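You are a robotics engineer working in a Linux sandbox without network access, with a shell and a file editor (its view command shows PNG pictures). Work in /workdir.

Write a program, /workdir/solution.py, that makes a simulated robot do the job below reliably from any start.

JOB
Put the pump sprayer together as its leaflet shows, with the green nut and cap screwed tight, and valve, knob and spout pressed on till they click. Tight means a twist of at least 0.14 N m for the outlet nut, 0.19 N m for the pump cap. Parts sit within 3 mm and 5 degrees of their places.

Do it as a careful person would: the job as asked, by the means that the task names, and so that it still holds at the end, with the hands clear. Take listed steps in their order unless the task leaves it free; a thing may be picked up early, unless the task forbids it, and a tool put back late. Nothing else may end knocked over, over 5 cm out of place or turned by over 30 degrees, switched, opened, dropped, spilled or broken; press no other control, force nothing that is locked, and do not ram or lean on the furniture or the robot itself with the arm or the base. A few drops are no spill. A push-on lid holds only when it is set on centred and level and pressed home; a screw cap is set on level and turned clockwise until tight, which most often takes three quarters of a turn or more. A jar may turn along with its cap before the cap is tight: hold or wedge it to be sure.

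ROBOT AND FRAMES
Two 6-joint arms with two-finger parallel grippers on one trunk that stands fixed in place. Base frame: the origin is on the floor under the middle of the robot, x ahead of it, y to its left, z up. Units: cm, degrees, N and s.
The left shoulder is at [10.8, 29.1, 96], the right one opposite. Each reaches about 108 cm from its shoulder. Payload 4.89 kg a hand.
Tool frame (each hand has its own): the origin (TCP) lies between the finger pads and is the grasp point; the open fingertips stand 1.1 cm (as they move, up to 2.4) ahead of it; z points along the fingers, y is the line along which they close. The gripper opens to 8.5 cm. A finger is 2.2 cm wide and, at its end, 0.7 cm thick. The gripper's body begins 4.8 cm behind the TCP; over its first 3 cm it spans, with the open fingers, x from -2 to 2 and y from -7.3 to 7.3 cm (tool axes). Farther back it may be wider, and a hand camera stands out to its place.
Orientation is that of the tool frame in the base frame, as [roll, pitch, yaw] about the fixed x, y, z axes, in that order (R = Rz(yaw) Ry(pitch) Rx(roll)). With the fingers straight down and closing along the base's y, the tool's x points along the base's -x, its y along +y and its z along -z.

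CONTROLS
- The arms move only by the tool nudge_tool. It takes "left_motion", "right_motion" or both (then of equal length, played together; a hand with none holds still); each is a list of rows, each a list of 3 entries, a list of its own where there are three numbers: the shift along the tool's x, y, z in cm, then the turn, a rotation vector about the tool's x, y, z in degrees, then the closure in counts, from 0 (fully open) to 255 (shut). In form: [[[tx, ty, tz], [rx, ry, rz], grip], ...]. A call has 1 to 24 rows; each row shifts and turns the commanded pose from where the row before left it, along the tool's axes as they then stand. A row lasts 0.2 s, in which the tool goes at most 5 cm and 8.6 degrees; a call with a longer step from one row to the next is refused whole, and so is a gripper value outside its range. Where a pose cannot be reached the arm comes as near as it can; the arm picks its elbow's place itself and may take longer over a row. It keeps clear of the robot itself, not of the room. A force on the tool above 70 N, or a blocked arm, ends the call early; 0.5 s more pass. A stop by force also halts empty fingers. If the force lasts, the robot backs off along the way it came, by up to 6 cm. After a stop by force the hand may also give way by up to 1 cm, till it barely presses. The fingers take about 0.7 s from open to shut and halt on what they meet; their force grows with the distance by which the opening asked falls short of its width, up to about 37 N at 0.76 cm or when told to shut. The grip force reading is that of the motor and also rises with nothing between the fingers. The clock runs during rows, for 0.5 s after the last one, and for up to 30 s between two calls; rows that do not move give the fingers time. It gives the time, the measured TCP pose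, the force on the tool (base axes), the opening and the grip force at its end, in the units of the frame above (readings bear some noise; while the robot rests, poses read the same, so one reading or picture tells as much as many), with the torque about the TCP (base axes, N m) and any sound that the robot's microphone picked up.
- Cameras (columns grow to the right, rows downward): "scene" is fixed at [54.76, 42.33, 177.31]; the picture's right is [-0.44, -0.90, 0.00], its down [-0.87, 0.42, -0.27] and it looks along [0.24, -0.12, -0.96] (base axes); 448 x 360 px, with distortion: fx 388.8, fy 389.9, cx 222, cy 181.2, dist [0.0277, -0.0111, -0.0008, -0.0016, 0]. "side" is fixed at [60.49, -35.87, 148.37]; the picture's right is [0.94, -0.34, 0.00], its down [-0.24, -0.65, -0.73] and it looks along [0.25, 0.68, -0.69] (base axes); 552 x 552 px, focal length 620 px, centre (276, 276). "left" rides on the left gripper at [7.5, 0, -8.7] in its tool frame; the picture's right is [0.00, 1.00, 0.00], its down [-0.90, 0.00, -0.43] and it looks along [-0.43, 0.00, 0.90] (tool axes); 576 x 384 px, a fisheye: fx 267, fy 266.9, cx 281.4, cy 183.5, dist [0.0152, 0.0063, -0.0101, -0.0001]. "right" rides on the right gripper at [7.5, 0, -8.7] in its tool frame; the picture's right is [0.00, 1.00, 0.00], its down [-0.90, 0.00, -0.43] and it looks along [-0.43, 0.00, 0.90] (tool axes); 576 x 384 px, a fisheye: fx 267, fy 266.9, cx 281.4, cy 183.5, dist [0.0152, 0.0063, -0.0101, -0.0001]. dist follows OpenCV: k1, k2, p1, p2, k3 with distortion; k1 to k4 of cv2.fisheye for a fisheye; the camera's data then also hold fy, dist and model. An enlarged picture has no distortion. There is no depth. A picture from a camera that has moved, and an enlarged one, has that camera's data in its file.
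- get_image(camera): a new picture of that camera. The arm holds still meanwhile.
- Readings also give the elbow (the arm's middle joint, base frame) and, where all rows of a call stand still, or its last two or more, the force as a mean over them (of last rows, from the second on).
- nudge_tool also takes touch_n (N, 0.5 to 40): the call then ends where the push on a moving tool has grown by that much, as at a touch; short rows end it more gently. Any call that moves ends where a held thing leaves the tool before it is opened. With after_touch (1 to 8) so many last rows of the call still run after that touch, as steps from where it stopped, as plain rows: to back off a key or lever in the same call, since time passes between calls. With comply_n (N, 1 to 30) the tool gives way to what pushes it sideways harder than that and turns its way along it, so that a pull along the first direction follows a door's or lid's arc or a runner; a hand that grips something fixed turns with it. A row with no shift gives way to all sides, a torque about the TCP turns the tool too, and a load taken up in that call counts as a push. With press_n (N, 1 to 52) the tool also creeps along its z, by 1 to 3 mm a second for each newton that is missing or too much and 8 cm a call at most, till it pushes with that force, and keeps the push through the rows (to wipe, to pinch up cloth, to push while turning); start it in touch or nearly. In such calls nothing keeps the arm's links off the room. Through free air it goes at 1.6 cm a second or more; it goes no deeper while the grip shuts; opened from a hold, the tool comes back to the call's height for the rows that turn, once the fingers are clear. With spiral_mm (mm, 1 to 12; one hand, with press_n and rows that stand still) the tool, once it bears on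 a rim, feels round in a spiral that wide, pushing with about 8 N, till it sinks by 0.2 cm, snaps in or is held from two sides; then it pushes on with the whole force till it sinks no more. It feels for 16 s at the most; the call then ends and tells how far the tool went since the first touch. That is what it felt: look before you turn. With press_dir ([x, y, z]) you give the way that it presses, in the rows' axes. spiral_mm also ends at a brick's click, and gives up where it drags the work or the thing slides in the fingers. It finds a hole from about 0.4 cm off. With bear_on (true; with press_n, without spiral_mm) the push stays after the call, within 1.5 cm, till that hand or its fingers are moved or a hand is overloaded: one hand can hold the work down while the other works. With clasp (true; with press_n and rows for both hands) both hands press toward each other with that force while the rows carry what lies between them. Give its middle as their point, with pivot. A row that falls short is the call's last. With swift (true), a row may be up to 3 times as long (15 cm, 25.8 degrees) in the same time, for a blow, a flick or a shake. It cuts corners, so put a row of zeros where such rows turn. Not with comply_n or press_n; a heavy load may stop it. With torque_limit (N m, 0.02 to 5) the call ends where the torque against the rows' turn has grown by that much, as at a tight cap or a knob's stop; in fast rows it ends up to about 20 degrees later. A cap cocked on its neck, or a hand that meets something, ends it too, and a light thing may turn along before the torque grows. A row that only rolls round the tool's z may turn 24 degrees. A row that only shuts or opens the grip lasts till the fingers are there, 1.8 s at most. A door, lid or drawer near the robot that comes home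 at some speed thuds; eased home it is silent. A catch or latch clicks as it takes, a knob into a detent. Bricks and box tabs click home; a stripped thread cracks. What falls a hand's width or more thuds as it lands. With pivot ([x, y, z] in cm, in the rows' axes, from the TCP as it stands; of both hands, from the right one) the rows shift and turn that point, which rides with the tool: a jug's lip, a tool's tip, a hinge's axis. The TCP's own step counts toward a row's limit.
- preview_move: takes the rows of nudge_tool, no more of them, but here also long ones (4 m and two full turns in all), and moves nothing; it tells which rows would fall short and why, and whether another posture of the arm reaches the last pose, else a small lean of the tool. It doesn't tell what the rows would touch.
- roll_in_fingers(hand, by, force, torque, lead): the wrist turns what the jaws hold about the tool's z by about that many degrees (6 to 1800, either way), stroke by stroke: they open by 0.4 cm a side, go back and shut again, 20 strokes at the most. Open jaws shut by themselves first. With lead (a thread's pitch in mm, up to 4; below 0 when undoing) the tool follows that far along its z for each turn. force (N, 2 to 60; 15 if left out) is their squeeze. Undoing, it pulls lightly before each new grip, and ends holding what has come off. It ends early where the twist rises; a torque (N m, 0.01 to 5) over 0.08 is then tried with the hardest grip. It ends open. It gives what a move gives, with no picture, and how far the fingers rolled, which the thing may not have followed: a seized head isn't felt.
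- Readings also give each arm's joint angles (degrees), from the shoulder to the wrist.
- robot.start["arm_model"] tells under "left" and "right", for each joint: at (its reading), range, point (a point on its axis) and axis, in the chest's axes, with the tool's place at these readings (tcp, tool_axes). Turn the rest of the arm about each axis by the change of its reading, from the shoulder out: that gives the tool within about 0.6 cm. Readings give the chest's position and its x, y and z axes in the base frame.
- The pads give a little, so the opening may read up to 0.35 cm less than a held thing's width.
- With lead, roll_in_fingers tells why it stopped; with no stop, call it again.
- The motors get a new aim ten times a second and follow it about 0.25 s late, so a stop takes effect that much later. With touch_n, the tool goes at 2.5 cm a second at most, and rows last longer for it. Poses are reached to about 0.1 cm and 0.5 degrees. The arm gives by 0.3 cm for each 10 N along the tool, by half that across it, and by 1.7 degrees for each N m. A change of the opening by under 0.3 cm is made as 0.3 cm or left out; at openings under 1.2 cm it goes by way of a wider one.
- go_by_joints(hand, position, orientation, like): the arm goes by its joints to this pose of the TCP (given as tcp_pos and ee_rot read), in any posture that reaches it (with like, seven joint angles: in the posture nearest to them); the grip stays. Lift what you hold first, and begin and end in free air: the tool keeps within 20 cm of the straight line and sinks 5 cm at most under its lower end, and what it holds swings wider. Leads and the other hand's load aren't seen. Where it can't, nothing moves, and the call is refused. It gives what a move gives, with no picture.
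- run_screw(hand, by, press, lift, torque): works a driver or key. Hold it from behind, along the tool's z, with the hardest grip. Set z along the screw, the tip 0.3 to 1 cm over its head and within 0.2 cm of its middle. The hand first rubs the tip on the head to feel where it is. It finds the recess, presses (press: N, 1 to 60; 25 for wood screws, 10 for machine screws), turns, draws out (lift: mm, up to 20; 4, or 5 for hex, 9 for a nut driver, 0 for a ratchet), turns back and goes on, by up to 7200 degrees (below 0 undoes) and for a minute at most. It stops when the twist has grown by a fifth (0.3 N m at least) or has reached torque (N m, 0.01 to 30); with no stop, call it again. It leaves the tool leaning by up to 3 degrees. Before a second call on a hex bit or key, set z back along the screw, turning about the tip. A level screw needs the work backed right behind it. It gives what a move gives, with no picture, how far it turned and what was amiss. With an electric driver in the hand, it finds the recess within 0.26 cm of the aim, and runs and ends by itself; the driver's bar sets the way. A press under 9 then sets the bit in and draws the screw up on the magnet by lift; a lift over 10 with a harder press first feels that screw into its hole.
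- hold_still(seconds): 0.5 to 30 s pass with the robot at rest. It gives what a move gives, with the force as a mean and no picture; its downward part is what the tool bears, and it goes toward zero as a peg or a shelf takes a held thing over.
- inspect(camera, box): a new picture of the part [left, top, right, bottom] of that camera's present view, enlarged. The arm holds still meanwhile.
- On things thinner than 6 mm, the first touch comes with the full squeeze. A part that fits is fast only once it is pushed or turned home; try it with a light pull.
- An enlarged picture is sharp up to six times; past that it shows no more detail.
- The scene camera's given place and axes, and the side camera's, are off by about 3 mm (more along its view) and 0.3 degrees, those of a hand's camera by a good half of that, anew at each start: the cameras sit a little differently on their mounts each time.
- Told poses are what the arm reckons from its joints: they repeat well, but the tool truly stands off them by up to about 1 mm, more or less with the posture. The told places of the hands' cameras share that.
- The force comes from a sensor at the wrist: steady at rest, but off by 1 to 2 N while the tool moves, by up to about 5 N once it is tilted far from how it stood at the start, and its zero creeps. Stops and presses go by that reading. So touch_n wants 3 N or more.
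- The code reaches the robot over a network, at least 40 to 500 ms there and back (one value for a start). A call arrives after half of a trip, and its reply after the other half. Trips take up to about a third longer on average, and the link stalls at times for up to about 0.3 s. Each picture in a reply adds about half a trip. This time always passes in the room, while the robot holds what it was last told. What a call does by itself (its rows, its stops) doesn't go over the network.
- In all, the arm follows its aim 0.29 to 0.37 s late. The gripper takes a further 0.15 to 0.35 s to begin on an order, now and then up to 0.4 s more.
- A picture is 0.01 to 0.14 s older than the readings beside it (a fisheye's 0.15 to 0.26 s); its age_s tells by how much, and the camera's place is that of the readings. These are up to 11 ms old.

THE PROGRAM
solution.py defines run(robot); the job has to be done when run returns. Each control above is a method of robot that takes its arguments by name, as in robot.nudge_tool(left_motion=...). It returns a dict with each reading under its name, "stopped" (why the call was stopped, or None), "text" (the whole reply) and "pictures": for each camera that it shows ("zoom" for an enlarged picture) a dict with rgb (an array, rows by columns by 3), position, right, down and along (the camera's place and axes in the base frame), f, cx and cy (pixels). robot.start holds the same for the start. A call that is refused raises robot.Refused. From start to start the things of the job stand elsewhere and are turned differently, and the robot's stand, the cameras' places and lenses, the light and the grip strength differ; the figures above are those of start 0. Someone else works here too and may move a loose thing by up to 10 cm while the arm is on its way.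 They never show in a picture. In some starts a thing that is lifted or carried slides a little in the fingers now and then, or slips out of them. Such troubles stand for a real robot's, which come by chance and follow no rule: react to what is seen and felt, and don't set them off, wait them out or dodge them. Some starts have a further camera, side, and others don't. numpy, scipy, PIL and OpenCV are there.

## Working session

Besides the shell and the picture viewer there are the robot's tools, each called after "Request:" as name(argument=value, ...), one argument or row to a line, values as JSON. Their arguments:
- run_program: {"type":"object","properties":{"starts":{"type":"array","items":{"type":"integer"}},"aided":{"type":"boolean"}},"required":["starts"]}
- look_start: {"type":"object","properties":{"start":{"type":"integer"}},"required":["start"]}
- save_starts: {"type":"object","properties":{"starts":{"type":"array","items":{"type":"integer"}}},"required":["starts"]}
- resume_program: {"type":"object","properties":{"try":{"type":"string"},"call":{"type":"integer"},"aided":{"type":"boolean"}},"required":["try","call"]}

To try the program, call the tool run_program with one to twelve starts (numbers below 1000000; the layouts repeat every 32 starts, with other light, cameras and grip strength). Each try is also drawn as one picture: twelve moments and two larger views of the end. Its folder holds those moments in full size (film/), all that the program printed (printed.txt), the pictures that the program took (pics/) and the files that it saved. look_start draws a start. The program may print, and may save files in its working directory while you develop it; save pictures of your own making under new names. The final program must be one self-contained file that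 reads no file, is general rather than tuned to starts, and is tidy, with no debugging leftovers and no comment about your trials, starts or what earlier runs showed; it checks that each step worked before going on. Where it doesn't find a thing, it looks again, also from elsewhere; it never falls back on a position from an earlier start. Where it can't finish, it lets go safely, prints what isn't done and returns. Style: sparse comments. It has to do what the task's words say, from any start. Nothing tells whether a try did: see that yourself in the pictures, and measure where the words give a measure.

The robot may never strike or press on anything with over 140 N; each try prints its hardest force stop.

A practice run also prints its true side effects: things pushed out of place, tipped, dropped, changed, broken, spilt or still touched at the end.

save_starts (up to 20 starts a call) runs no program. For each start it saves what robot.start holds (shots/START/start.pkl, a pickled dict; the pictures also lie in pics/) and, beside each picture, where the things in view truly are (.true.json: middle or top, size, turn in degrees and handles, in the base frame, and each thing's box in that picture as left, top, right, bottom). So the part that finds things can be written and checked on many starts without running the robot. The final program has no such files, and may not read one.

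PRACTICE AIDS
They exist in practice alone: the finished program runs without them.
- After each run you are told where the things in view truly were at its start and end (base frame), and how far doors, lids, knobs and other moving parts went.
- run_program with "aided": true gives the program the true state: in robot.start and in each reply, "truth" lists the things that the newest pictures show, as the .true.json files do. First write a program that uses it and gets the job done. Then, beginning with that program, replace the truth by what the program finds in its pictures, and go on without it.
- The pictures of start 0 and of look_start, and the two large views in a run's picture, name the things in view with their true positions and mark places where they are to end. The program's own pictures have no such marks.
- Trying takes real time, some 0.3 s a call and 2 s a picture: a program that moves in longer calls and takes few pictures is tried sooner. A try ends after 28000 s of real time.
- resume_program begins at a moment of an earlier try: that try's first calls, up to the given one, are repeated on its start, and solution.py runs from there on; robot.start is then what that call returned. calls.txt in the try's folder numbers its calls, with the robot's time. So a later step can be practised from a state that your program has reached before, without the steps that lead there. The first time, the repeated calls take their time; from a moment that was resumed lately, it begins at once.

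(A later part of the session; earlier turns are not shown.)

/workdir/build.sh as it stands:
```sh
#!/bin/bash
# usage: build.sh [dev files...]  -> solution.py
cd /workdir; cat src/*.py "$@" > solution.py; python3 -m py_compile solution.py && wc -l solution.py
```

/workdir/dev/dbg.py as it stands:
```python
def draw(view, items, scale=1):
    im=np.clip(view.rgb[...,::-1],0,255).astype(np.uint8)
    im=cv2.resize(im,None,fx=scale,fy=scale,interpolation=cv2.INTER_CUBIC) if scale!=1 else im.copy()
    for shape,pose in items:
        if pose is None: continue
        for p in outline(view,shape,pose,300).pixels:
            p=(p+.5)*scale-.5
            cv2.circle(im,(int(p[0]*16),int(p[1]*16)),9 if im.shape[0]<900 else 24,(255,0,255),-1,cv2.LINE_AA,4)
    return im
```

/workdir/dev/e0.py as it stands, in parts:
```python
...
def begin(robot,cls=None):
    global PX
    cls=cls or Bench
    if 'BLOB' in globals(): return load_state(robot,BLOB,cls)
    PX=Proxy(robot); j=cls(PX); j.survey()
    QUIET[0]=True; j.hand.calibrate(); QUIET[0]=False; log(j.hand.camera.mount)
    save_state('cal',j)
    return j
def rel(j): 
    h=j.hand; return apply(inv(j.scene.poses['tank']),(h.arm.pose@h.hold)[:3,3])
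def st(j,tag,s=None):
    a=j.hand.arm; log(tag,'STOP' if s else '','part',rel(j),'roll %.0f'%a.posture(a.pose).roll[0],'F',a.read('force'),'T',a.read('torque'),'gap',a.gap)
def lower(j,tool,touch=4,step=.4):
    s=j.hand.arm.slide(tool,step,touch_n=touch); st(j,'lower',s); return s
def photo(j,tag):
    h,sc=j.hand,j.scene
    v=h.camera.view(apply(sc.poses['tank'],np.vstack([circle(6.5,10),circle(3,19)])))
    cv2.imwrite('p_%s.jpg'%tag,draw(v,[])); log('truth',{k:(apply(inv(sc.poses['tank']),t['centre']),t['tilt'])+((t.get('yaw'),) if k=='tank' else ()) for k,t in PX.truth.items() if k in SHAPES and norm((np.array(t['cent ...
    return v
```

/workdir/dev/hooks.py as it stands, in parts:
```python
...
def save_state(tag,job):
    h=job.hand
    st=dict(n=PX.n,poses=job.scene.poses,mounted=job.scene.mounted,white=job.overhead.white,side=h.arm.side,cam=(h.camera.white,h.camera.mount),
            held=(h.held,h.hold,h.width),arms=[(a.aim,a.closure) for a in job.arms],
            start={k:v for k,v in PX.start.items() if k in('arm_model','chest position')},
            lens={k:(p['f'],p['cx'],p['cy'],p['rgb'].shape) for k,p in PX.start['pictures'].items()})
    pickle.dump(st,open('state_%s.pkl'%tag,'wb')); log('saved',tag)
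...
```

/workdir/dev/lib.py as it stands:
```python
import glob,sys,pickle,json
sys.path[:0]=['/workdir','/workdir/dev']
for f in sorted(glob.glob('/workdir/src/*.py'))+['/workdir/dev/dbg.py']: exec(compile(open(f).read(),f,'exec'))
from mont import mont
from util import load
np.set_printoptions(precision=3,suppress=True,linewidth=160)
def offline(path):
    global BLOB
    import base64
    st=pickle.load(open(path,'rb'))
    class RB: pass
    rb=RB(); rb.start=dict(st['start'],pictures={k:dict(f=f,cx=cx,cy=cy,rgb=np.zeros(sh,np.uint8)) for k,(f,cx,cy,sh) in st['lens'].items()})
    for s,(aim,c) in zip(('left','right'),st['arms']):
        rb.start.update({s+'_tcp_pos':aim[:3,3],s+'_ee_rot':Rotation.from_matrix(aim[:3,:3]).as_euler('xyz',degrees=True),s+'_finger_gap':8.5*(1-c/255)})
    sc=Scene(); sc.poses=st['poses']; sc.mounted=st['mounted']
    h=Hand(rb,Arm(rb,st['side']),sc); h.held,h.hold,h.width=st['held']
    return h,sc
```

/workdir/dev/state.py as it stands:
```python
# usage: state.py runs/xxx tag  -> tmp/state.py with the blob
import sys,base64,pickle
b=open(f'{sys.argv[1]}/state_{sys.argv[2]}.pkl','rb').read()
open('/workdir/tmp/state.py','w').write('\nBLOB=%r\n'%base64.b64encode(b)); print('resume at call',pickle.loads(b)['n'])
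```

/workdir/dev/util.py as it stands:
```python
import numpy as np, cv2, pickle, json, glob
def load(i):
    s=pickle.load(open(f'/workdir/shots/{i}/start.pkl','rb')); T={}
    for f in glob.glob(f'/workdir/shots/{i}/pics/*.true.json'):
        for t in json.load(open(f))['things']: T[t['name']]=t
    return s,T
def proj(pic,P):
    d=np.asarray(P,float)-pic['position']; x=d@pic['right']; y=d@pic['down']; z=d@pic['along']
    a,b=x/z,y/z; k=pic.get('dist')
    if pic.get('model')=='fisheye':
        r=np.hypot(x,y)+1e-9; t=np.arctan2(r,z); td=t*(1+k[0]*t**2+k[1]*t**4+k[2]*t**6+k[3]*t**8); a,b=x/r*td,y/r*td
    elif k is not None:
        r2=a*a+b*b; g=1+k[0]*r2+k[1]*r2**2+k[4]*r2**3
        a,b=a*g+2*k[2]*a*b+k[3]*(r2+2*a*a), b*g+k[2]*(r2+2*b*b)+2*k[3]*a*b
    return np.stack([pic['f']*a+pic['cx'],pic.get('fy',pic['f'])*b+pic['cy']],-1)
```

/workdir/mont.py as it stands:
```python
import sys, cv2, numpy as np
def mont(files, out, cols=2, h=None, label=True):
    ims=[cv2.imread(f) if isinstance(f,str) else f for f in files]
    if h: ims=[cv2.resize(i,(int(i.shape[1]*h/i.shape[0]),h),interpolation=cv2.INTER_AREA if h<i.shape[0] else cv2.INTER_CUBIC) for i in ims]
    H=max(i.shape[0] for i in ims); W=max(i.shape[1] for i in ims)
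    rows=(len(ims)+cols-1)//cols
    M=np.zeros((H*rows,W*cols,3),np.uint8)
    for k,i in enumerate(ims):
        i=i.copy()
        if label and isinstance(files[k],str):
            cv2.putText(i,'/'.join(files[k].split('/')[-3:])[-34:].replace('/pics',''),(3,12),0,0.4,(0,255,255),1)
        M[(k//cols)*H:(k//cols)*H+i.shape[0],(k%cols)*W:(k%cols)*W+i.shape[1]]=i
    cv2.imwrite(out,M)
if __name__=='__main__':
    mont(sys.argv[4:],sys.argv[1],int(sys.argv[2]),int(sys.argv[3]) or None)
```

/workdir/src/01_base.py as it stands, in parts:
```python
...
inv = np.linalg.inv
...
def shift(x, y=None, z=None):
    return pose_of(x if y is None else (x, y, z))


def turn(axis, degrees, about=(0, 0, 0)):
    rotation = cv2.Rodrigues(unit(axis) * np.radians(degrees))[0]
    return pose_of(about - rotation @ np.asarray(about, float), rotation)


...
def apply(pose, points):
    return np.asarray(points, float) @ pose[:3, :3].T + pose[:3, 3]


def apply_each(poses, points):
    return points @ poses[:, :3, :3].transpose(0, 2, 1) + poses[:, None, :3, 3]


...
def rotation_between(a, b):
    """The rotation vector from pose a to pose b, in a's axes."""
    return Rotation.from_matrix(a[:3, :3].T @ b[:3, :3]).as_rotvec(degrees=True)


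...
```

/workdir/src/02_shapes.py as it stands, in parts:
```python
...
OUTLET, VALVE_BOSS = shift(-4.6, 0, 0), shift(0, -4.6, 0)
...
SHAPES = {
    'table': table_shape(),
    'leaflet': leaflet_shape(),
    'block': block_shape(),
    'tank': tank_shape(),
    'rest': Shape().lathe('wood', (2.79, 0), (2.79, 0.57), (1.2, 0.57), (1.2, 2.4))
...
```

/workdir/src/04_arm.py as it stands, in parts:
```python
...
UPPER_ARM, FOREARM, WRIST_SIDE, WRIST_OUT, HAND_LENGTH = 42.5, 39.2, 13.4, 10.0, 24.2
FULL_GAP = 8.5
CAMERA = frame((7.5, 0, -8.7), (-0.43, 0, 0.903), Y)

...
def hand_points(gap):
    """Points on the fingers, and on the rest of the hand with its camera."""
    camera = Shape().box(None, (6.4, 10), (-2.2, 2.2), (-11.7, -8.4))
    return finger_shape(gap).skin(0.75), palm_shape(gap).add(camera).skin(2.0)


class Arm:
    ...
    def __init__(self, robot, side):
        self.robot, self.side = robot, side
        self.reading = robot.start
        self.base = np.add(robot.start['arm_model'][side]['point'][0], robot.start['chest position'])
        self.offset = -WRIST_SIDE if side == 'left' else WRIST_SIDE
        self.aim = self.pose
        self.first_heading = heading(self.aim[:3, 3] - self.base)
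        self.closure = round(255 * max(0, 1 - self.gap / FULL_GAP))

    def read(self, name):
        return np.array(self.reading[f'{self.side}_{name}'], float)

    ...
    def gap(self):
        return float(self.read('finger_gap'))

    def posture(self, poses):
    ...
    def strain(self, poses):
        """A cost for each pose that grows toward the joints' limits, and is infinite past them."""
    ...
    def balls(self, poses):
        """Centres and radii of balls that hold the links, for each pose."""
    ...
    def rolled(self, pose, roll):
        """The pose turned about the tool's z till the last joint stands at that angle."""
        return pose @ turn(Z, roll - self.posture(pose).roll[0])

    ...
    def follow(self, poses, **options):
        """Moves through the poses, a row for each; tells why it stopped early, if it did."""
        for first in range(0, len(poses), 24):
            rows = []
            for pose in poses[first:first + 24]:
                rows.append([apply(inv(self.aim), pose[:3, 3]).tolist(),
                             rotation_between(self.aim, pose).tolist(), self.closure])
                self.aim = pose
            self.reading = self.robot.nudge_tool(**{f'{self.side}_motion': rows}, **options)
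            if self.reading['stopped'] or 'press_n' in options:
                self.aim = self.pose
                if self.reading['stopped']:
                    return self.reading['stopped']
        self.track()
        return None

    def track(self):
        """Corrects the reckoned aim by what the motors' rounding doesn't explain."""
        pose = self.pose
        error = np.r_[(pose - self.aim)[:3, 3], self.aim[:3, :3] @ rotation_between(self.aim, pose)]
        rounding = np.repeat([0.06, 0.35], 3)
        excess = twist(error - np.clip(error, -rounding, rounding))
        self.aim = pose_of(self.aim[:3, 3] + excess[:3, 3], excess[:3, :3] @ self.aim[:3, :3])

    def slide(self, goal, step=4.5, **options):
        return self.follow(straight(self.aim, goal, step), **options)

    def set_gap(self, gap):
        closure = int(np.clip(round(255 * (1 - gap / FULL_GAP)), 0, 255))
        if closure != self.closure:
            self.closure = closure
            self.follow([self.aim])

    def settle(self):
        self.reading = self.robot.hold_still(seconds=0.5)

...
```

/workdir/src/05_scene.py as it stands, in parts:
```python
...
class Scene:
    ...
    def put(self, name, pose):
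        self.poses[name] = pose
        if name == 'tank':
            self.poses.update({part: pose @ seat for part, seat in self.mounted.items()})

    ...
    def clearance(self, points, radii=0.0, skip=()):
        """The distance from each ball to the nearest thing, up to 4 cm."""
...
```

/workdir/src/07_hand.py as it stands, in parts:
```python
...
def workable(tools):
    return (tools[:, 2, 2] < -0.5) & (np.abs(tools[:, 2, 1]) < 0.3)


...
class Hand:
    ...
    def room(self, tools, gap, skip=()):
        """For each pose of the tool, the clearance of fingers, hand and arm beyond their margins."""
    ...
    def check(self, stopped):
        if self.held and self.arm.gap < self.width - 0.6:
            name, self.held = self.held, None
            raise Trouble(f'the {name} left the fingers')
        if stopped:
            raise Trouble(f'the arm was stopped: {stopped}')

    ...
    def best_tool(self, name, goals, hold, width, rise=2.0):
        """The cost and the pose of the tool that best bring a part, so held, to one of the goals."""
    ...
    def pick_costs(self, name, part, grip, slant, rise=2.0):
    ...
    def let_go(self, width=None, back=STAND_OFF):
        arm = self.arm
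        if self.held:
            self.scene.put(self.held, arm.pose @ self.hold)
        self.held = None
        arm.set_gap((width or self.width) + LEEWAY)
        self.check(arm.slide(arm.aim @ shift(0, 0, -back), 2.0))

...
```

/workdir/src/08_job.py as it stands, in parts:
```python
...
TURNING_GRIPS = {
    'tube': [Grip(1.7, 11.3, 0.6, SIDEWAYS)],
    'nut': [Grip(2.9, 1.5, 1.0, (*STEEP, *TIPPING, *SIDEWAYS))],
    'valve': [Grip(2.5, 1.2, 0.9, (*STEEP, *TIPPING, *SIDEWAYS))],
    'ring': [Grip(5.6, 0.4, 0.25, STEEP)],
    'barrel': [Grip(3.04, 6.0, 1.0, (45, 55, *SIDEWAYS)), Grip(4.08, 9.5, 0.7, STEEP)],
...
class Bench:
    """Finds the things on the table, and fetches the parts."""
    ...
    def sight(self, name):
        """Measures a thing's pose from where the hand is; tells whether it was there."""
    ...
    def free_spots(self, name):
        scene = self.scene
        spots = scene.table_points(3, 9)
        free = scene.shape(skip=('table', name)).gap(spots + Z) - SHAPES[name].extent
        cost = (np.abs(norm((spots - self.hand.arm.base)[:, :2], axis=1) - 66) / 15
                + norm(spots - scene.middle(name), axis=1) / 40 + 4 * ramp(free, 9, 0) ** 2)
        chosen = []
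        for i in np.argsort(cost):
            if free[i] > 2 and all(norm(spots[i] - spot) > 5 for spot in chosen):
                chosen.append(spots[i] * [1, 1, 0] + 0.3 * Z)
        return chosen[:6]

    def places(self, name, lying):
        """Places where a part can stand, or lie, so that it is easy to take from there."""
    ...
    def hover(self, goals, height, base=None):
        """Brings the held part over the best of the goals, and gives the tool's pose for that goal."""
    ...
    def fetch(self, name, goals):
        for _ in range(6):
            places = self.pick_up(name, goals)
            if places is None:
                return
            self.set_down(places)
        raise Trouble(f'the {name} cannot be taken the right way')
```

Request:
resume_program(
  try="011_start8",
  call=73,
  aided=true,
)

```text
start 8: the program ran to its end; ended at 191 s after 37 calls; force stops 0; side effects: none; picture: runs/012_start8/film.png
truly, at the start (base frame, cm): sprayer tank middle [83.3, 43.7, 78.5], turned -21.0 degrees; suction tube middle [70.1, 58.2, 79.1], turned -79.0 degrees; sealing ring middle [79.8, 8.7, 72.4], turned -6.0 degrees; pump barrel middle [64.9, 44.3, 76.9], turned -150.0 degrees; pump plunger middle [76.4, 59.5, 80.0], turned -79.0 degrees; outlet nut middle [62.8, 11.7, 73.4], turned -7.0 degrees; safety valve middle [85.6, 26.4, 73.2], turned 175.0 degrees; pump cap middle [64.5, 29.8, 73.5], turned 96.0 degrees; pump knob middle [76.9, 16.4, 73.5], turned 87.0 degrees; spray spout middle [62.5, 19.7, 72.9], turned 50.0 degrees; parts block middle [76.2, 59.5, 75.7], turned -79.0 degrees
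truly, at the end (base frame, cm): sprayer tank middle [75.2, 34.7, 78.5], turned 174.0 degrees; suction tube middle [82.8, 34.0, 79.1], turned 170.0 degrees; sealing ring middle [79.8, 8.7, 72.4], turned -6.0 degrees; pump barrel middle [64.5, 44.7, 76.9], turned -139.0 degrees; pump plunger middle [76.4, 59.5, 80.0], turned -79.0 degrees; outlet nut middle [82.8, 33.9, 84.9], turned -165.0 degrees; safety valve middle [85.6, 26.4, 73.2], turned 175.0 degrees; pump cap middle [64.5, 29.8, 73.5], turned 96.0 degrees; pump knob middle [76.9, 16.4, 73.5], turned 87.0 degrees; spray spout middle [62.5, 19.7, 72.9], turned 50.0 degrees; parts block middle [76.2, 59.5, 75.7], turned -79.0 degrees; spout rest middle [71.6, 28.4, 73.2], turned -94.0 degrees; sprayer leaflet middle [112.4, 31.9, 85.3], turned -86.0 degrees
 [-2.8 -0.2 10.2] T [-0.04 -0.12  0.06] gap 2.5
#79 t138 regrip  part [-4.58  0.07 10.7 ] roll -79 F [0.4 0.1 1.1] T [-0.01  0.    0.01] gap 2.89
#80 t140 turn 160  part [-4.55  0.09 10.66] roll -39 F [ 0.  -0.3 12.1] T [-0.06 -0.06  0.04] gap 2.89
#81 t142 turn 200  part [-4.57  0.06 10.64] roll 1 F [-0.3  0.7 11.7] T [-0.12 -0.11  0.05] gap 2.89
#82 t144 turn 240  part [-4.6   0.07 10.61] roll 40 F [ 0.9  0.1 12.1] T [-0.01  0.04  0.05] gap 2.89
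#83 t145 turn 280  part [-4.61  0.11 10.55] roll 80 F [-2.3 -0.6 12. ] T [0.01 0.06 0.05] gap 2.89
#84 t147 turn 320  part [-4.61  0.13 10.5 ] roll 121 F [-3.2 -0.9 13.1] T [ 0.05 -0.04  0.05] gap 2.89
#87 t153 regrip  part [-4.58  0.07  9.95] roll -99 F [0.3 0.5 1. ] T [-0.06  0.01  0.01] gap 2.85
#88 t155 turn 360  part [-4.56  0.09  9.91] roll -59 F [-2.5  0.4 11.9] T [-0.13 -0.11  0.03] gap 2.85
#89 t156 turn 400  part [-4.48  0.08  9.91] roll -19 F [ 1.1  0.4 12.5] T [-0.14 -0.1   0.13] gap 2.85
#90 t158 turn 440  part [-4.53  0.11  9.9 ] roll 20 F [ 0.8  0.7 12.2] T [-0.09 -0.01  0.18] gap 2.85
#91 t160 turn 480  part [-4.55  0.11  9.9 ] roll 60 F [ 0.2  0.8 13.9] T [-0.13 -0.01  0.18] gap 2.85
#92 t161 turn 520  part [-4.58  0.11  9.88] roll 101 F [ 1.   0.6 11.7] T [0.01 0.04 0.03] gap 2.85
#93 t163 turn 560  part [-4.58  0.17  9.84] roll 141 F [ 0.8  0.3 11.5] T [-0.07 -0.02  0.05] gap 2.85
#96 t169 regrip  part [-4.67  0.06  9.3 ] roll -79 F [0.5 0.1 0. ] T [-0.03  0.1   0.02] gap 0.0
#97 t171 turn 600  part [-4.43  0.13  7.9 ] roll -39 F [ 3.1 -0.2 12.7] T [-0.13  0.01  0.12] gap 0.0
#98 t173 turn 640  part [-4.73  0.01  7.33] roll 1 F [0.8 1.3 1.8] T [-0.07  0.09  0.  ] gap 0.0
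#99 t174 turn 680  part [-4.72  0.07  6.39] roll 41 F [0.1 0.9 1.4] T [-0.01  0.02  0.02] gap 0.0
#100 t176 turn 720  part [-4.61  0.07  5.  ] roll 81 F [ 2.6 -0.2  8.6] T [-0.16  0.28  0.1 ] gap 0.0
#101 t178 turn 760  part [-4.77  0.13  3.6 ] roll 121 F [ 0.2 -0.1  1. ] T [0.   0.04 0.  ] gap 0.0
#104 t183 regrip  part [-4.66  0.09  3.58] roll -99 F [0.1 0.3 0. ] T [-0.05  0.04  0.02] gap 0.0
#105 t185 turn 800  part [-4.67  0.06  1.17] roll -59 F [0.7 0.6 0.7] T [-0.1   0.11  0.02] gap 0.0
#106 t187 turn 840  part [-4.83  0.05 -0.36] roll -19 F [0.9 1.5 1.4] T [-0.2   0.09  0.07] gap 0.0
#107 t188 turn 880  part [-4.79  0.02 -1.64] roll 21 F [1.1 0.  1.2] T [-0.01  0.15  0.03] gap 0.0
#108 t190 rest  part [-4.79  0.05 -1.62] roll 21 F [ 1.1 -0.1  1. ] T [-0.01  0.14  0.02] gap 0.0
#110 t191 truth {}
#110 t191 saved nuttight
```

```bash
cd /workdir/runs/012_start8; head -8 printed.txt; sed -n 74,98p calls.txt | cut -c1-150
```

```text
#74 t129 turn 40  part [-4.66  0.02 11.31] roll 61 F [-2.2 -0.4 12.6] T [ 0.   -0.04  0.04] gap 2.5
#75 t131 turn 80  part [-4.69  0.06 11.26] roll 101 F [-1.9 -0.2 10.9] T [-0.03 -0.06  0.05] gap 2.5
#76 t133 turn 120  part [-4.65  0.09 11.22] roll 141 F [-2.8 -0.2 10.2] T [-0.04 -0.12  0.06] gap 2.5
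#79 t138 regrip  part [-4.58  0.07 10.7 ] roll -79 F [0.4 0.1 1.1] T [-0.01  0.    0.01] gap 2.89
#80 t140 turn 160  part [-4.55  0.09 10.66] roll -39 F [ 0.  -0.3 12.1] T [-0.06 -0.06  0.04] gap 2.89
#81 t142 turn 200  part [-4.57  0.06 10.64] roll 1 F [-0.3  0.7 11.7] T [-0.12 -0.11  0.05] gap 2.89
#82 t144 turn 240  part [-4.6   0.07 10.61] roll 40 F [ 0.9  0.1 12.1] T [-0.01  0.04  0.05] gap 2.89
#83 t145 turn 280  part [-4.61  0.11 10.55] roll 80 F [-2.3 -0.6 12. ] T [0.01 0.06 0.05] gap 2.89
74 129.4 s nudge_tool
75 131.1 s nudge_tool
76 132.8 s nudge_tool
77 134.6 s nudge_tool
78 137.2 s nudge_tool
79 138.5 s nudge_tool
80 140.2 s nudge_tool
81 141.9 s nudge_tool
82 143.6 s nudge_tool
83 145.3 s nudge_tool
84 147.0 s nudge_tool
85 148.8 s nudge_tool
86 151.4 s nudge_tool
87 152.9 s nudge_tool
88 154.6 s nudge_tool
89 156.3 s nudge_tool
90 158.0 s nudge_tool
91 159.7 s nudge_tool
92 161.4 s nudge_tool
93 163.1 s nudge_tool
94 164.8 s nudge_tool
95 167.5 s nudge_tool
96 169.0 s nudge_tool
97 170.7 s nudge_tool
98 172.6 s nudge_tool
```

View /workdir/runs/012_start8/film.png

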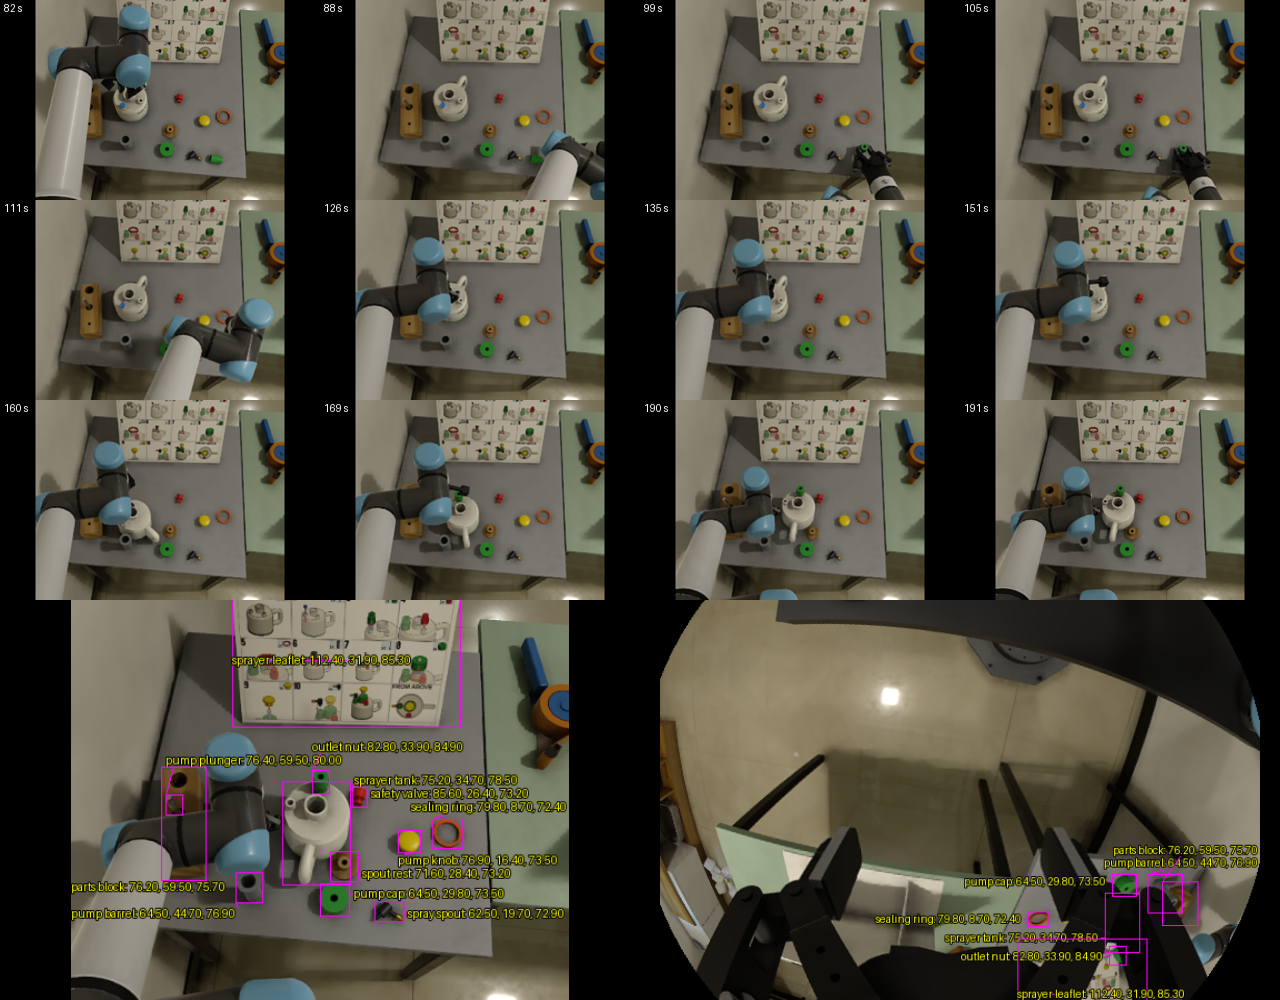

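```bash
cd /workdir; python3 - <<'E'
p='src/04_arm.py'; s=open(p).read()
s=s.replace('''                self.aim = self.pose
                if self.reading['stopped']:
                    return self.reading['stopped']
        self.track()
''','''                self.aim = self.pose @ shift(0, 0, GIVE * options.get('press_n', 0))
                return self.reading['stopped']
        self.track()
''').replace("FULL_GAP = 8.5\n","FULL_GAP, GIVE = 8.5, 0.037\n")
open(p,'w').write(s)
E
cat > dev/e1.py <<'E'

def run(robot):
    j=begin(robot); h,sc=j.hand,j.scene; a=h.arm
    total=0
    def go(deg,step,press,**kw):
        nonlocal total
        p=a.aim; n=int(deg/step)
        s=a.follow([p@turn(Z,step*i) for i in range(1,n+1)],press_n=press,**kw)
        total+=rotation_between(p,a.pose)[2]
        print('%.0f z%.2f Fz%.0f T%.2f %s'%(total,rel(j)[2],a.read('force')[2],a.read('torque')[2],'STOP' if s else ''),end=' | ')
        return s
    def regrip(deg):
        a.slide(a.pose); st(j,'unload'); a.set_gap(3.4); p=a.aim
        a.follow([p@turn(Z,-deg/12*i) for i in range(1,13)]); a.set_gap(0); st(j,'regrip')
    go(120,8,12); regrip(200); go(192,8,12); regrip(240)
    for k in range(16):
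        if go(9,3,45): break
    a.settle(); st(j,'rest')
    a.slide(a.pose); a.set_gap(3.4); a.slide(shift(0,0,5)@a.aim)
    photo(j,'nut')
E
./build.sh dev/hooks.py tmp/state.py dev/e0.py dev/e1.py
```

```text
1501 solution.py
```

Request:
resume_program(
  try="011_start8",
  call=73,
  aided=true,
)

```text
start 8: the program ran to its end; ended at 177 s after 32 calls; force stops 0; side effects: none; picture: runs/013_start8/film.png
truly, at the start (base frame, cm): sprayer tank middle [83.3, 43.7, 78.5], turned -21.0 degrees; suction tube middle [70.1, 58.2, 79.1], turned -79.0 degrees; sealing ring middle [79.8, 8.7, 72.4], turned -6.0 degrees; pump barrel middle [64.9, 44.3, 76.9], turned -150.0 degrees; pump plunger middle [76.4, 59.5, 80.0], turned -79.0 degrees; outlet nut middle [62.8, 11.7, 73.4], turned -7.0 degrees; safety valve middle [85.6, 26.4, 73.2], turned 175.0 degrees; pump cap middle [64.5, 29.8, 73.5], turned 96.0 degrees; pump knob middle [76.9, 16.4, 73.5], turned 87.0 degrees; spray spout middle [62.5, 19.7, 72.9], turned 50.0 degrees; parts block middle [76.2, 59.5, 75.7], turned -79.0 degrees
truly, at the end (base frame, cm): sprayer tank middle [83.5, 43.7, 78.5], turned -22.0 degrees; suction tube middle [76.4, 46.6, 79.1], turned -29.0 degrees; sealing ring middle [79.8, 8.7, 72.4], turned -6.0 degrees; pump barrel middle [64.9, 44.3, 76.9], turned -150.0 degrees; pump plunger middle [76.4, 59.5, 80.0], turned -79.0 degrees; outlet nut middle [76.5, 46.6, 84.9], turned -13.0 degrees; safety valve middle [85.6, 26.4, 73.2], turned 175.0 degrees; pump cap middle [64.5, 29.8, 73.5], turned 96.0 degrees; pump knob middle [76.9, 16.4, 73.5], turned 87.0 degrees; spray spout middle [62.5, 19.7, 72.9], turned 50.0 degrees; parts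 block middle [76.2, 59.5, 75.7], turned -79.0 degrees; spout rest middle [72.2, 29.3, 73.2], turned -90.0 degrees; sprayer leaflet middle [112.4, 31.9, 85.3], turned -86.0 degrees
120 z11.26 Fz11 T0.05  | #75 t132 unload  part [-4.63  0.1  11.26] roll 141 F [-0.3  0.1  3.6] T [ 0.01 -0.1   0.03] gap 2.5
#78 t138 regrip  part [-4.62  0.03 11.17] roll -59 F [0.8 0.7 0.2] T [-0.1   0.12  0.03] gap 2.3
-48 z10.98 Fz10 T0.05  | #80 t144 unload  part [-4.58  0.18 10.98] roll 133 F [-0.3  0.2  3.6] T [-0.04 -0.13  0.03] gap 2.3
#83 t150 regrip  part [-4.58  0.06 10.92] roll -107 F [0.9 0.6 0.9] T [-0.04  0.1   0.01] gap 2.5
-39 z10.88 Fz36 T0.04  | -30 z10.86 Fz45 T0.05  | -21 z10.85 Fz44 T0.04  | -12 z10.84 Fz44 T0.06  | -3 z10.83 Fz46 T0.05  | 6 z10.82 Fz45 T0.06  | 15 z10.82 Fz45 T0.04  | 24 z10.81 Fz45 T0.06  | 33 z10.80 Fz44 T0.05  | 42 z10.79 Fz46 T0.05  | 51 z10.79 Fz44 T0.04  | 60 z10.76 Fz45 T0.06  | 69 z10.75 Fz43 T0.07  | 78 z10.74 Fz46 T0.06  | 87 z10.73 Fz45 T0.06  | 96 z10.72 Fz44 T0.04  | #100 t172 rest  part [-4.56  0.12 10.72] roll 37 F [-7.1 -0.3 44.2] T [-0.16  0.33  0.03] gap 2.46
#105 t177 truth {'tank': (array([ 3.17, -0.04,  6.5 ]), 0, -22.0), 'nut': (array([-4.41,  0.07, 12.9 ]), 0), 'tube': (array([-4.5 ,  0.04,  7.1 ]), 0)}
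```

```bash
cd /workdir; python3 - <<'E'
p='dev/e1.py'; s=open(p).read()
s=s.replace("total+=rotation_between(p,a.pose)[2]","total+=rotation_between(p,a.pose)[2]%360")
s=s.replace("""    go(120,8,12); regrip(200); go(192,8,12); regrip(240)
    for k in range(16):
        if go(9,3,45): break
""","""    go(120,8,12); regrip(250); go(192,8,12); regrip(200)
    for k in range(20):
        if a.posture(a.pose).roll[0]>110: regrip(240)
        if go(48,6,25,torque_limit=.1): break
    for k in range(16):
        if a.posture(a.pose).roll[0]>140: regrip(200)
        if go(4,2,45): break
""")
open(p,'w').write(s)
E
./build.sh dev/hooks.py tmp/state.py dev/e0.py dev/e1.py
```

```text
1505 solution.py
```

Request:
resume_program(
  try="011_start8",
  call=73,
  aided=true,
)

```text
start 8: the program ran to its end; ended at 201 s after 45 calls; force stops 0; side effects: none; picture: runs/014_start8/film.png
truly, at the start (base frame, cm): sprayer tank middle [83.3, 43.7, 78.5], turned -21.0 degrees; suction tube middle [70.1, 58.2, 79.1], turned -79.0 degrees; sealing ring middle [79.8, 8.7, 72.4], turned -6.0 degrees; pump barrel middle [64.9, 44.3, 76.9], turned -150.0 degrees; pump plunger middle [76.4, 59.5, 80.0], turned -79.0 degrees; outlet nut middle [62.8, 11.7, 73.4], turned -7.0 degrees; safety valve middle [85.6, 26.4, 73.2], turned 175.0 degrees; pump cap middle [64.5, 29.8, 73.5], turned 96.0 degrees; pump knob middle [76.9, 16.4, 73.5], turned 87.0 degrees; spray spout middle [62.5, 19.7, 72.9], turned 50.0 degrees; parts block middle [76.2, 59.5, 75.7], turned -79.0 degrees
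truly, at the end (base frame, cm): sprayer tank middle [79.6, 39.5, 78.5], turned -67.0 degrees; suction tube middle [76.6, 46.5, 79.1], turned -74.0 degrees; sealing ring middle [79.8, 8.7, 72.4], turned -6.0 degrees; pump barrel middle [64.9, 44.3, 76.9], turned -150.0 degrees; pump plunger middle [76.4, 59.5, 80.0], turned -79.0 degrees; outlet nut middle [76.7, 46.6, 84.7], turned 46.0 degrees; safety valve middle [85.6, 26.4, 73.2], turned 175.0 degrees; pump cap middle [64.5, 29.8, 73.5], turned 96.0 degrees; pump knob middle [76.9, 16.4, 73.5], turned 87.0 degrees; spray spout middle [62.5, 19.7, 72.9], turned 50.0 degrees; parts block middle [76.2, 59.5, 75.7], turned -79.0 degrees; spout rest middle [72.2, 29.3, 73.2], turned -90.0 degrees; sprayer leaflet middle [112.4, 31.9, 85.3], turned -86.0 degrees
120 z11.26 Fz11 T0.05  | #75 t132 unload  part [-4.63  0.1  11.26] roll 141 F [-0.3  0.1  3.6] T [ 0.01 -0.1   0.03] gap 2.5
#78 t138 regrip  part [-4.59  0.04 11.17] roll -109 F [0.3 0.5 0.3] T [-0.09  0.08  0.01] gap 2.3
312 z11.00 Fz12 T0.04  | #80 t144 unload  part [-4.61  0.11 11.02] roll 83 F [0.3 1.  3.2] T [-0.03 -0.2   0.05] gap 2.3
#83 t150 regrip  part [-4.6   0.08 10.88] roll -117 F [-0.5 -0.1  1.9] T [0.03 0.03 0.  ] gap 2.5
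360 z10.83 Fz25 T0.04  | 408 z10.79 Fz25 T0.04  | 456 z10.75 Fz27 T0.05  | 504 z10.75 Fz24 T0.04  | 552 z10.70 Fz24 T0.04  | #89 t163 unload  part [-4.52  0.11 10.7 ] roll 123 F [-1.4  0.4  6. ] T [-0.02 -0.15  0.01] gap 2.5
#92 t169 regrip  part [-4.62  0.04 10.34] roll -117 F [ 0.1 -0.1  1.1] T [0.04 0.04 0.03] gap 2.89
600 z10.30 Fz24 T0.05  | 648 z10.25 Fz24 T0.05  | 696 z10.17 Fz24 T0.06  |    #96 t177 nudge_tool: stopped in row 4 (left hand): the torque grew by the amount asked; the commanded pose is now the measured one  
708 z10.15 Fz3 T-0.03 STOP | 711 z10.11 Fz26 T0.18  | 715 z9.25 Fz26 T0.06  | 720 z8.33 Fz26 T0.03  | 723 z7.89 Fz37 T0.32  | 727 z7.89 Fz44 T0.52  | 731 z7.88 Fz45 T0.52  | 735 z7.88 Fz45 T0.44  | 739 z7.88 Fz46 T0.46  | 743 z7.88 Fz45 T0.46  | 747 z7.89 Fz44 T0.28  | 751 z7.90 Fz46 T0.39  | 755 z7.90 Fz44 T0.37  | 759 z7.90 Fz46 T0.35  | 763 z7.90 Fz46 T0.35  | 767 z7.89 Fz44 T0.33  | 771 z7.89 Fz46 T0.37  | #113 t196 rest  part [-4.1  -0.01  7.89] roll 102 F [-1.1 -4.6 46.1] T [-0.51  0.63  0.35] gap 2.89
#118 t201 truth {'tank': (array([ 1.1 , -5.38,  6.5 ]), 0, -67.0), 'nut': (array([-4.22,  0.15, 12.7 ]), 0), 'tube': (array([-4.28,  0.02,  7.1 ]), 0)}
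```

```bash
cd /workdir; python3 - <<'E'
p='src/04_arm.py'; s=open(p).read()
s=s.replace('''            if self.reading['stopped'] or 'press_n' in options:
                self.aim = self.pose @ shift(0, 0, GIVE * options.get('press_n', 0))
                return self.reading['stopped']
        self.track()
''','''            if self.reading['stopped']:
                self.aim = self.pose
                return self.reading['stopped']
            if 'press_n' in options:
                self.aim = self.pose @ shift(0, 0, GIVE * abs(self.read('force')[2]))
                return None
        self.track()
''').replace("8.5, 0.037\n","8.5, 0.048\n")
open(p,'w').write(s)
E
cat > src/09_steps.py <<'E'


# ---------------------------------------------------------------- the steps

Thread = namedtuple('Thread', 'pitch torque')


class Job(Bench):

    def roll_range(self, tool, gap, name):
        """How far the last joint may turn either way from this pose without meeting anything."""
        arm = self.hand.arm
        roll = arm.posture(tool).roll[0]
        turns = np.arange(5, 305, 5)
        ends = []
        for sign in (-1, 1):
            tools = np.array([tool @ turn(Z, sign * degrees) for degrees in turns])
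            free = (self.hand.room(tools, gap, (name,)) > 0) & (np.abs(roll + sign * turns) < 150)
            ends.append(roll + sign * 5 * np.append(free, False).argmin())
        return ends

    def wind(self, degrees, step, press, **options):
        """Turns the held part clockwise under a push; gives how far it went and why it stopped."""
        arm = self.hand.arm
        start, roll = arm.aim, arm.posture(arm.pose).roll[0]
        count = int(np.ceil(degrees / step))
        stopped = arm.follow([start @ turn(Z, degrees * (i + 1) / count) for i in range(count)],
                             press_n=press, **options)
        return arm.posture(arm.pose).roll[0] - roll, stopped

    def regrip(self, tool, roll, gap):
        arm = self.hand.arm
        arm.slide(arm.pose)
        arm.set_gap(gap)
        arm.slide(arm.rolled(tool, arm.posture(arm.aim).roll[0]))
        turns = np.linspace(0, roll - arm.posture(arm.aim).roll[0], 16)[1:]
        self.hand.check(arm.follow([arm.aim @ turn(Z, degrees) for degrees in turns]))
        arm.set_gap(0)
E
cat > dev/e1.py <<'E'

def run(robot):
    j=begin(robot,Job); h,sc=j.hand,j.scene; a=h.arm
    total=0; tool=shift(0,0,.15)@a.pose; a.set_gap(0)
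    def go(deg,step,press,**kw):
        nonlocal total
        d,s=j.wind(deg,step,press,**kw); total+=d
        print('%.0f z%.2f Fz%.0f T%.2f %s'%(total,rel(j)[2],a.read('force')[2],a.read('torque')[2],'STOP' if s else ''),end=' | ')
        return s
    for k in range(8):
        lo,hi=j.roll_range(shift(0,0,-.3*total/360)@tool,3.4,'nut'); r=a.posture(a.pose).roll[0]
        if hi-r<30: j.regrip(shift(0,0,-.3*total/360)@tool,lo,3.4); st(j,'regrip %d %d'%(lo,hi)); r=lo
        if go(min(hi-r,192),8,12 if total<300 else 22,torque_limit=.1): break
    photo(j,'a'); save_state('nutstop',j)
    for k in range(8):
        go(4,1,28)
    a.slide(a.pose); a.set_gap(3.4); a.slide(shift(0,0,5)@a.aim)
    photo(j,'nut')
E
./build.sh dev/hooks.py tmp/state.py dev/e0.py dev/e1.py
```

```text
1540 solution.py
```

Request:
resume_program(
  try="011_start8",
  call=73,
  aided=true,
)

```text
start 8: the program ran to its end; ended at 185 s after 31 calls; force stops 0; side effects: none; picture: runs/015_start8/film.png
truly, at the start (base frame, cm): sprayer tank middle [83.3, 43.7, 78.5], turned -21.0 degrees; suction tube middle [70.1, 58.2, 79.1], turned -79.0 degrees; sealing ring middle [79.8, 8.7, 72.4], turned -6.0 degrees; pump barrel middle [64.9, 44.3, 76.9], turned -150.0 degrees; pump plunger middle [76.4, 59.5, 80.0], turned -79.0 degrees; outlet nut middle [62.8, 11.7, 73.4], turned -7.0 degrees; safety valve middle [85.6, 26.4, 73.2], turned 175.0 degrees; pump cap middle [64.5, 29.8, 73.5], turned 96.0 degrees; pump knob middle [76.9, 16.4, 73.5], turned 87.0 degrees; spray spout middle [62.5, 19.7, 72.9], turned 50.0 degrees; parts block middle [76.2, 59.5, 75.7], turned -79.0 degrees
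truly, at the end (base frame, cm): sprayer tank middle [83.4, 43.9, 78.5], turned -19.0 degrees; suction tube middle [76.1, 46.4, 79.1], turned -26.0 degrees; sealing ring middle [79.8, 8.7, 72.4], turned -6.0 degrees; pump barrel middle [64.9, 44.3, 76.9], turned -150.0 degrees; pump plunger middle [76.4, 59.5, 80.0], turned -79.0 degrees; outlet nut middle [76.2, 46.4, 84.7], turned 84.0 degrees; safety valve middle [85.6, 26.4, 73.2], turned 175.0 degrees; pump cap middle [64.5, 29.8, 73.5], turned 96.0 degrees; pump knob middle [76.9, 16.4, 73.5], turned 87.0 degrees; spray spout middle [62.5, 19.7, 72.9], turned 50.0 degrees; parts block middle [76.2, 59.5, 75.7], turned -79.0 degrees; spout rest middle [72.2, 29.3, 73.2], turned -90.0 degrees; sprayer leaflet middle [112.4, 31.9, 85.3], turned -86.0 degrees
125 z11.24 Fz10 T0.05  | #80 t141 regrip -149 145  part [-4.61  0.03 11.38] roll -150 F [-0.1  0.   1.1] T [-0.04  0.02  0.02] gap 2.3
317 z11.19 Fz10 T0.05  | 420 z11.06 Fz22 T0.03  | #87 t158 regrip -149 145  part [-4.67  0.01 11.19] roll -149 F [0.4 0.4 0.6] T [-0.08  0.08  0.02] gap 2.5
612 z11.00 Fz20 T0.05  |    #89 t167 nudge_tool: stopped in row 13 (left hand): the torque grew by the amount asked; the commanded pose is now the measured one  
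709 z10.87 Fz4 T-0.05 STOP | #91 t168 truth {'tank': (array([3.08, 0.46, 6.5 ]), 0, -17.0), 'nut': (array([-4.46, -0.05, 12.7 ]), 0)}
#91 t168 saved nutstop
712 z10.75 Fz25 T0.15  | 716 z10.57 Fz25 T0.16  | 720 z10.56 Fz29 T0.26  | 724 z10.55 Fz27 T0.29  | 728 z10.54 Fz29 T0.29  | 732 z10.52 Fz27 T0.23  | 736 z10.52 Fz26 T0.21  | 740 z10.52 Fz28 T0.28  | #104 t184 truth {'tank': (array([3.  , 0.11, 6.5 ]), 0, -19.0), 'nut': (array([-4.61, -0.22, 12.7 ]), 0), 'tube': (array([-4.7 , -0.26,  7.1 ]), 0)}
```

```bash
cd /workdir; cat > dev/e1.py <<'E'

def push(j,forces):
    a=j.hand.arm
    for f in forces:
        s=a.follow([a.aim]*5,press_n=f); st(j,'press %d'%f,s)
        if 'click' in a.reading['text']: break
    a.slide(a.pose)
def done(j,name,seat):
    j.hand.let_go(); j.scene.mounted[name]=seat; j.scene.put('tank',j.scene.poses['tank']); photo(j,name); save_state(name,j)
def run(robot):
    j=begin(robot,Job); h,sc=j.hand,j.scene; a=h.arm
    G=lambda seat:(sc.poses['tank']@seat)[None]
    for k in range(2): j.wind(6,2,28); st(j,'t')
    a.slide(a.pose); done(j,'nut',OUTLET@shift(0,0,10.72))
    sc.put('tank',sc.poses['tank']@turn(Z,3,(-4.6,0,0))); j.sight('tank')
    seat=VALVE_BOSS@shift(0,0,11.0)
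    j.fetch('valve',G(seat))
    tool=j.hover(G(seat),2.5,'tank'); save_state('valvehover',j); lower(j,shift(0,0,-.6)@tool)
    push(j,(8,14,20,26)); print(a.reading['text'][-400:]); done(j,'valve',VALVE_BOSS@shift(0,0,10.6))
E
python3 dev/state.py runs/015_start8 nutstop; ./build.sh dev/hooks.py tmp/state.py dev/e0.py dev/e1.py
```

```text
resume at call 91
1541 solution.py
```

Request:
resume_program(
  try="015_start8",
  call=91,
  aided=true,
)

```text
start 8: the program crashed; ended at 190 s after 16 calls; force stops 0; side effects: ps valve is still touched; picture: runs/016_start8/film.png
truly, at the start (base frame, cm): sprayer tank middle [83.3, 43.7, 78.5], turned -21.0 degrees; suction tube middle [70.1, 58.2, 79.1], turned -79.0 degrees; sealing ring middle [79.8, 8.7, 72.4], turned -6.0 degrees; pump barrel middle [64.9, 44.3, 76.9], turned -150.0 degrees; pump plunger middle [76.4, 59.5, 80.0], turned -79.0 degrees; outlet nut middle [62.8, 11.7, 73.4], turned -7.0 degrees; safety valve middle [85.6, 26.4, 73.2], turned 175.0 degrees; pump cap middle [64.5, 29.8, 73.5], turned 96.0 degrees; pump knob middle [76.9, 16.4, 73.5], turned 87.0 degrees; spray spout middle [62.5, 19.7, 72.9], turned 50.0 degrees; parts block middle [76.2, 59.5, 75.7], turned -79.0 degrees
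truly, at the end (base frame, cm): sprayer tank middle [83.5, 44.1, 78.5], turned -18.0 degrees; sealing ring middle [79.8, 8.7, 72.4], turned -6.0 degrees; pump barrel middle [64.9, 44.3, 76.9], turned -150.0 degrees; pump plunger middle [76.4, 59.5, 80.0], turned -79.0 degrees; outlet nut middle [76.3, 46.4, 84.7], turned 94.0 degrees; safety valve middle [85.6, 26.4, 75.8], turned 106.0 degrees; pump cap middle [64.5, 29.8, 73.5], turned 96.0 degrees; pump knob middle [76.9, 16.4, 73.5], turned 87.0 degrees; spray spout middle [62.5, 19.7, 72.9], turned 50.0 degrees; spout rest middle [72.2, 29.3, 73.2], turned -90.0 degrees; sprayer leaflet middle [112.4, 31.9, 85.3], turned -86.0 degrees; parts block middle [76.2, 59.5, 75.7], turned -79.0 degrees
#92 t169 t  part [-4.5   0.08 10.74] roll 144 F [-2.  -0.4 24.5] T [-0.06  0.12  0.16] gap 2.5
#93 t171 t  part [-4.47  0.1  10.54] roll 151 F [-2.1 -0.2 27.1] T [-0.02  0.09  0.21] gap 2.5
#98 t176 truth {'tank': (array([3.02, 0.34, 6.5 ]), 0, -18.0), 'nut': (array([-4.52, -0.18, 12.7 ]), 0), 'tube': (array([-4.61, -0.22,  7.1 ]), 0)}
#98 t176 saved nut
#100 t177   fit v100_01_tank 0.83 d [ 0.06 -0.    0.02] r [-0.01 -0.09  0.3 ]
#100 t177 plan valve 4.97 up tilt 30 roll 4 cpu 0.4
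#103 t183   fit v103_02_valve 0.84 d [-0.22  0.02 -0.01] r [ 0.   -0.05 -0.56]
#103 t183 plan valve 3.85 up tilt 30 roll 4 cpu 0.4
#107 t190 took valve 2.5 2.5 41.1 [ 0.1 -0.9  1.4]
Traceback (most recent call last):
  File "solution.py", line 1539, in run
    j.fetch('valve',G(seat))
    ~~~~~~~^^^^^^^^^^^^^^^^^
  File "solution.py", line 1389, in fetch
    self.set_down(places)
    ~~~~~~~~~~~~~^^^^^^^^
  File "solution.py", line 1378, in set_down
    tool = self.hover(places, 2.0, 'rest' if in_rest else None)
  File "solution.py", line 1356, in hover
    raise Trouble(f'the {name} cannot be set down')
<run_path>.Trouble: the valve cannot be set down
```

```bash
cd /workdir; cat > tmp/d1.py <<'E'
exec(open('/workdir/dev/lib.py').read())
h,sc=offline('runs/016_start8/state_nut.pkl')
b=Bench.__new__(Bench); b.hand=h; b.scene=sc
n='valve'; pl=b.places(n,False); print(len(pl),pl[:,:3,3])
g=TURNING_GRIPS[n][0]; part=sc.poses[n]
for s in (30,-30,35,-35,45,-45,55,-55,60,-60):
    t,c=h.pick_costs(n,part,g,s,2.5)
    if len(t):
        i=c.argmin(); hold=inv(t[i])@part
        cc,tt=h.best_tool(n,pl,hold,g.width)
        print(s,c.round(2),hold[:3,3],h.room(t[i][None],3.5,(n,)),round(cc,2), h.room(tt[None],3.5,(n,)) if tt is not None else '')
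E
python3 tmp/d1.py
```

```text
6 [[84.787 27.486 72.3  ]
 [87.85  27.491 72.3  ]
 [84.792 24.545 72.3  ]
 [84.782 30.427 72.3  ]
 [87.855 24.55  72.3  ]
 [87.845 30.432 72.3  ]]
35 [inf inf inf] [-0.688  0.     2.982] [-3.208] 1.4 [3.197]
-35 [inf inf inf] [0.688 0.    4.059] [-1.379] 1.5 [2.383]
45 [inf inf inf] [-0.849  0.     2.738] [-3.614] 1.76 [2.502]
-45 [inf inf inf] [0.849 0.    3.612] [-0.986] 2.12 [1.71]
55 [ inf  inf 2.94] [-0.983 -0.     3.215] [1.396] 2.56 [2.215]
-55 [inf inf inf] [0.983 0.    3.215] [1.396] inf [-1.049]
60 [1.75 2.91 2.61] [-1.039  0.     2.31 ] [1.275] 3.22 [1.377]
-60 [inf inf inf] [ 1.039 -0.     3.024] [2.172] inf 
```

```bash
cd /workdir; cat > tmp/d1.py <<'E'
exec(open('/workdir/dev/lib.py').read())
h,sc=offline('runs/016_start8/state_nut.pkl')
n='valve'
g=TURNING_GRIPS[n][0]; part=sc.poses[n]
for s in (45,-45):
    ts,c=h.pick_costs(n,part,g,s,2.5)
    for t in ts:
        if abs(t[2,1])>.01: continue
        p=h.arm.posture(t); print(s,t[:3,2],t[:3,0],t[:3,3],h.arm.strain(t),p.bend,p.roll)
        for st in (t,t@shift(0,0,-6),shift(0,0,2.5)@t):
            f,pa=(apply_each(st[None],x) for x in hand_points(3.5))
            print('   ',sc.clearance(f,skip=(n,'table')).min(),f[...,2].min(),sc.clearance(pa,skip=(n,)).min(),sc.clearance(*h.arm.balls(st),skip=(n,)).min(), [k for k in sc.poses if k!=n and SHAPES[k].gap(apply(inv(sc.poses[k]),pa[0])).min()<.6])
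E
python3 tmp/d1.py
```

```text
45 [ 0.704 -0.064 -0.707] [-0.704  0.064 -0.707] [84.999 26.622 74.586] [0.] [93.334] [3.405]
    4.0 72.2077264484151 -0.48894371584017615 -2.8143916999995438 ['rest']
    4.0 76.45036710952675 2.6968391168038237 2.8793806288597468 []
    4.0 74.7077264484151 1.554968673700421 -0.8138846509272266 []
-45 [ 0.704 -0.064 -0.707] [ 0.704 -0.064  0.707] [84.999 26.622 74.586] [inf] [93.334] [-176.595]
    4.0 72.2077264484151 2.7515737420144575 -2.814391699999545 []
    4.0 76.45036710952675 4.0 2.8793806288597468 []
    4.0 74.7077264484151 4.0 -0.8138846509272275 []
```

```bash
cd /workdir; python3 - <<'E'
p='src/07_hand.py'; s=open(p).read()
s=s.replace("(tools[:, 2, 2] < -0.5)","(tools[:, 2, 2] < -0.53)")
open(p,'w').write(s)
p='src/08_job.py'; s=open(p).read()
s=s.replace("chosen.append(spots[i] * [1, 1, 0] + 0.3 * Z)\n        return chosen[:6]","chosen.append(spots[i])\n        return [spot * [1, 1, 0] + 0.3 * Z for spot in chosen[:6]]")
open(p,'w').write(s)
p='dev/e1.py'; s=open(p).read()
s=s.replace("""    for k in range(2): j.wind(6,2,28); st(j,'t')
    a.slide(a.pose); done(j,'nut',OUTLET@shift(0,0,10.72))
""","")
open(p,'w').write(s)
E
python3 dev/state.py runs/016_start8 nut; ./build.sh dev/hooks.py tmp/state.py dev/e0.py dev/e1.py
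```

```text
resume at call 98
1539 solution.py
```

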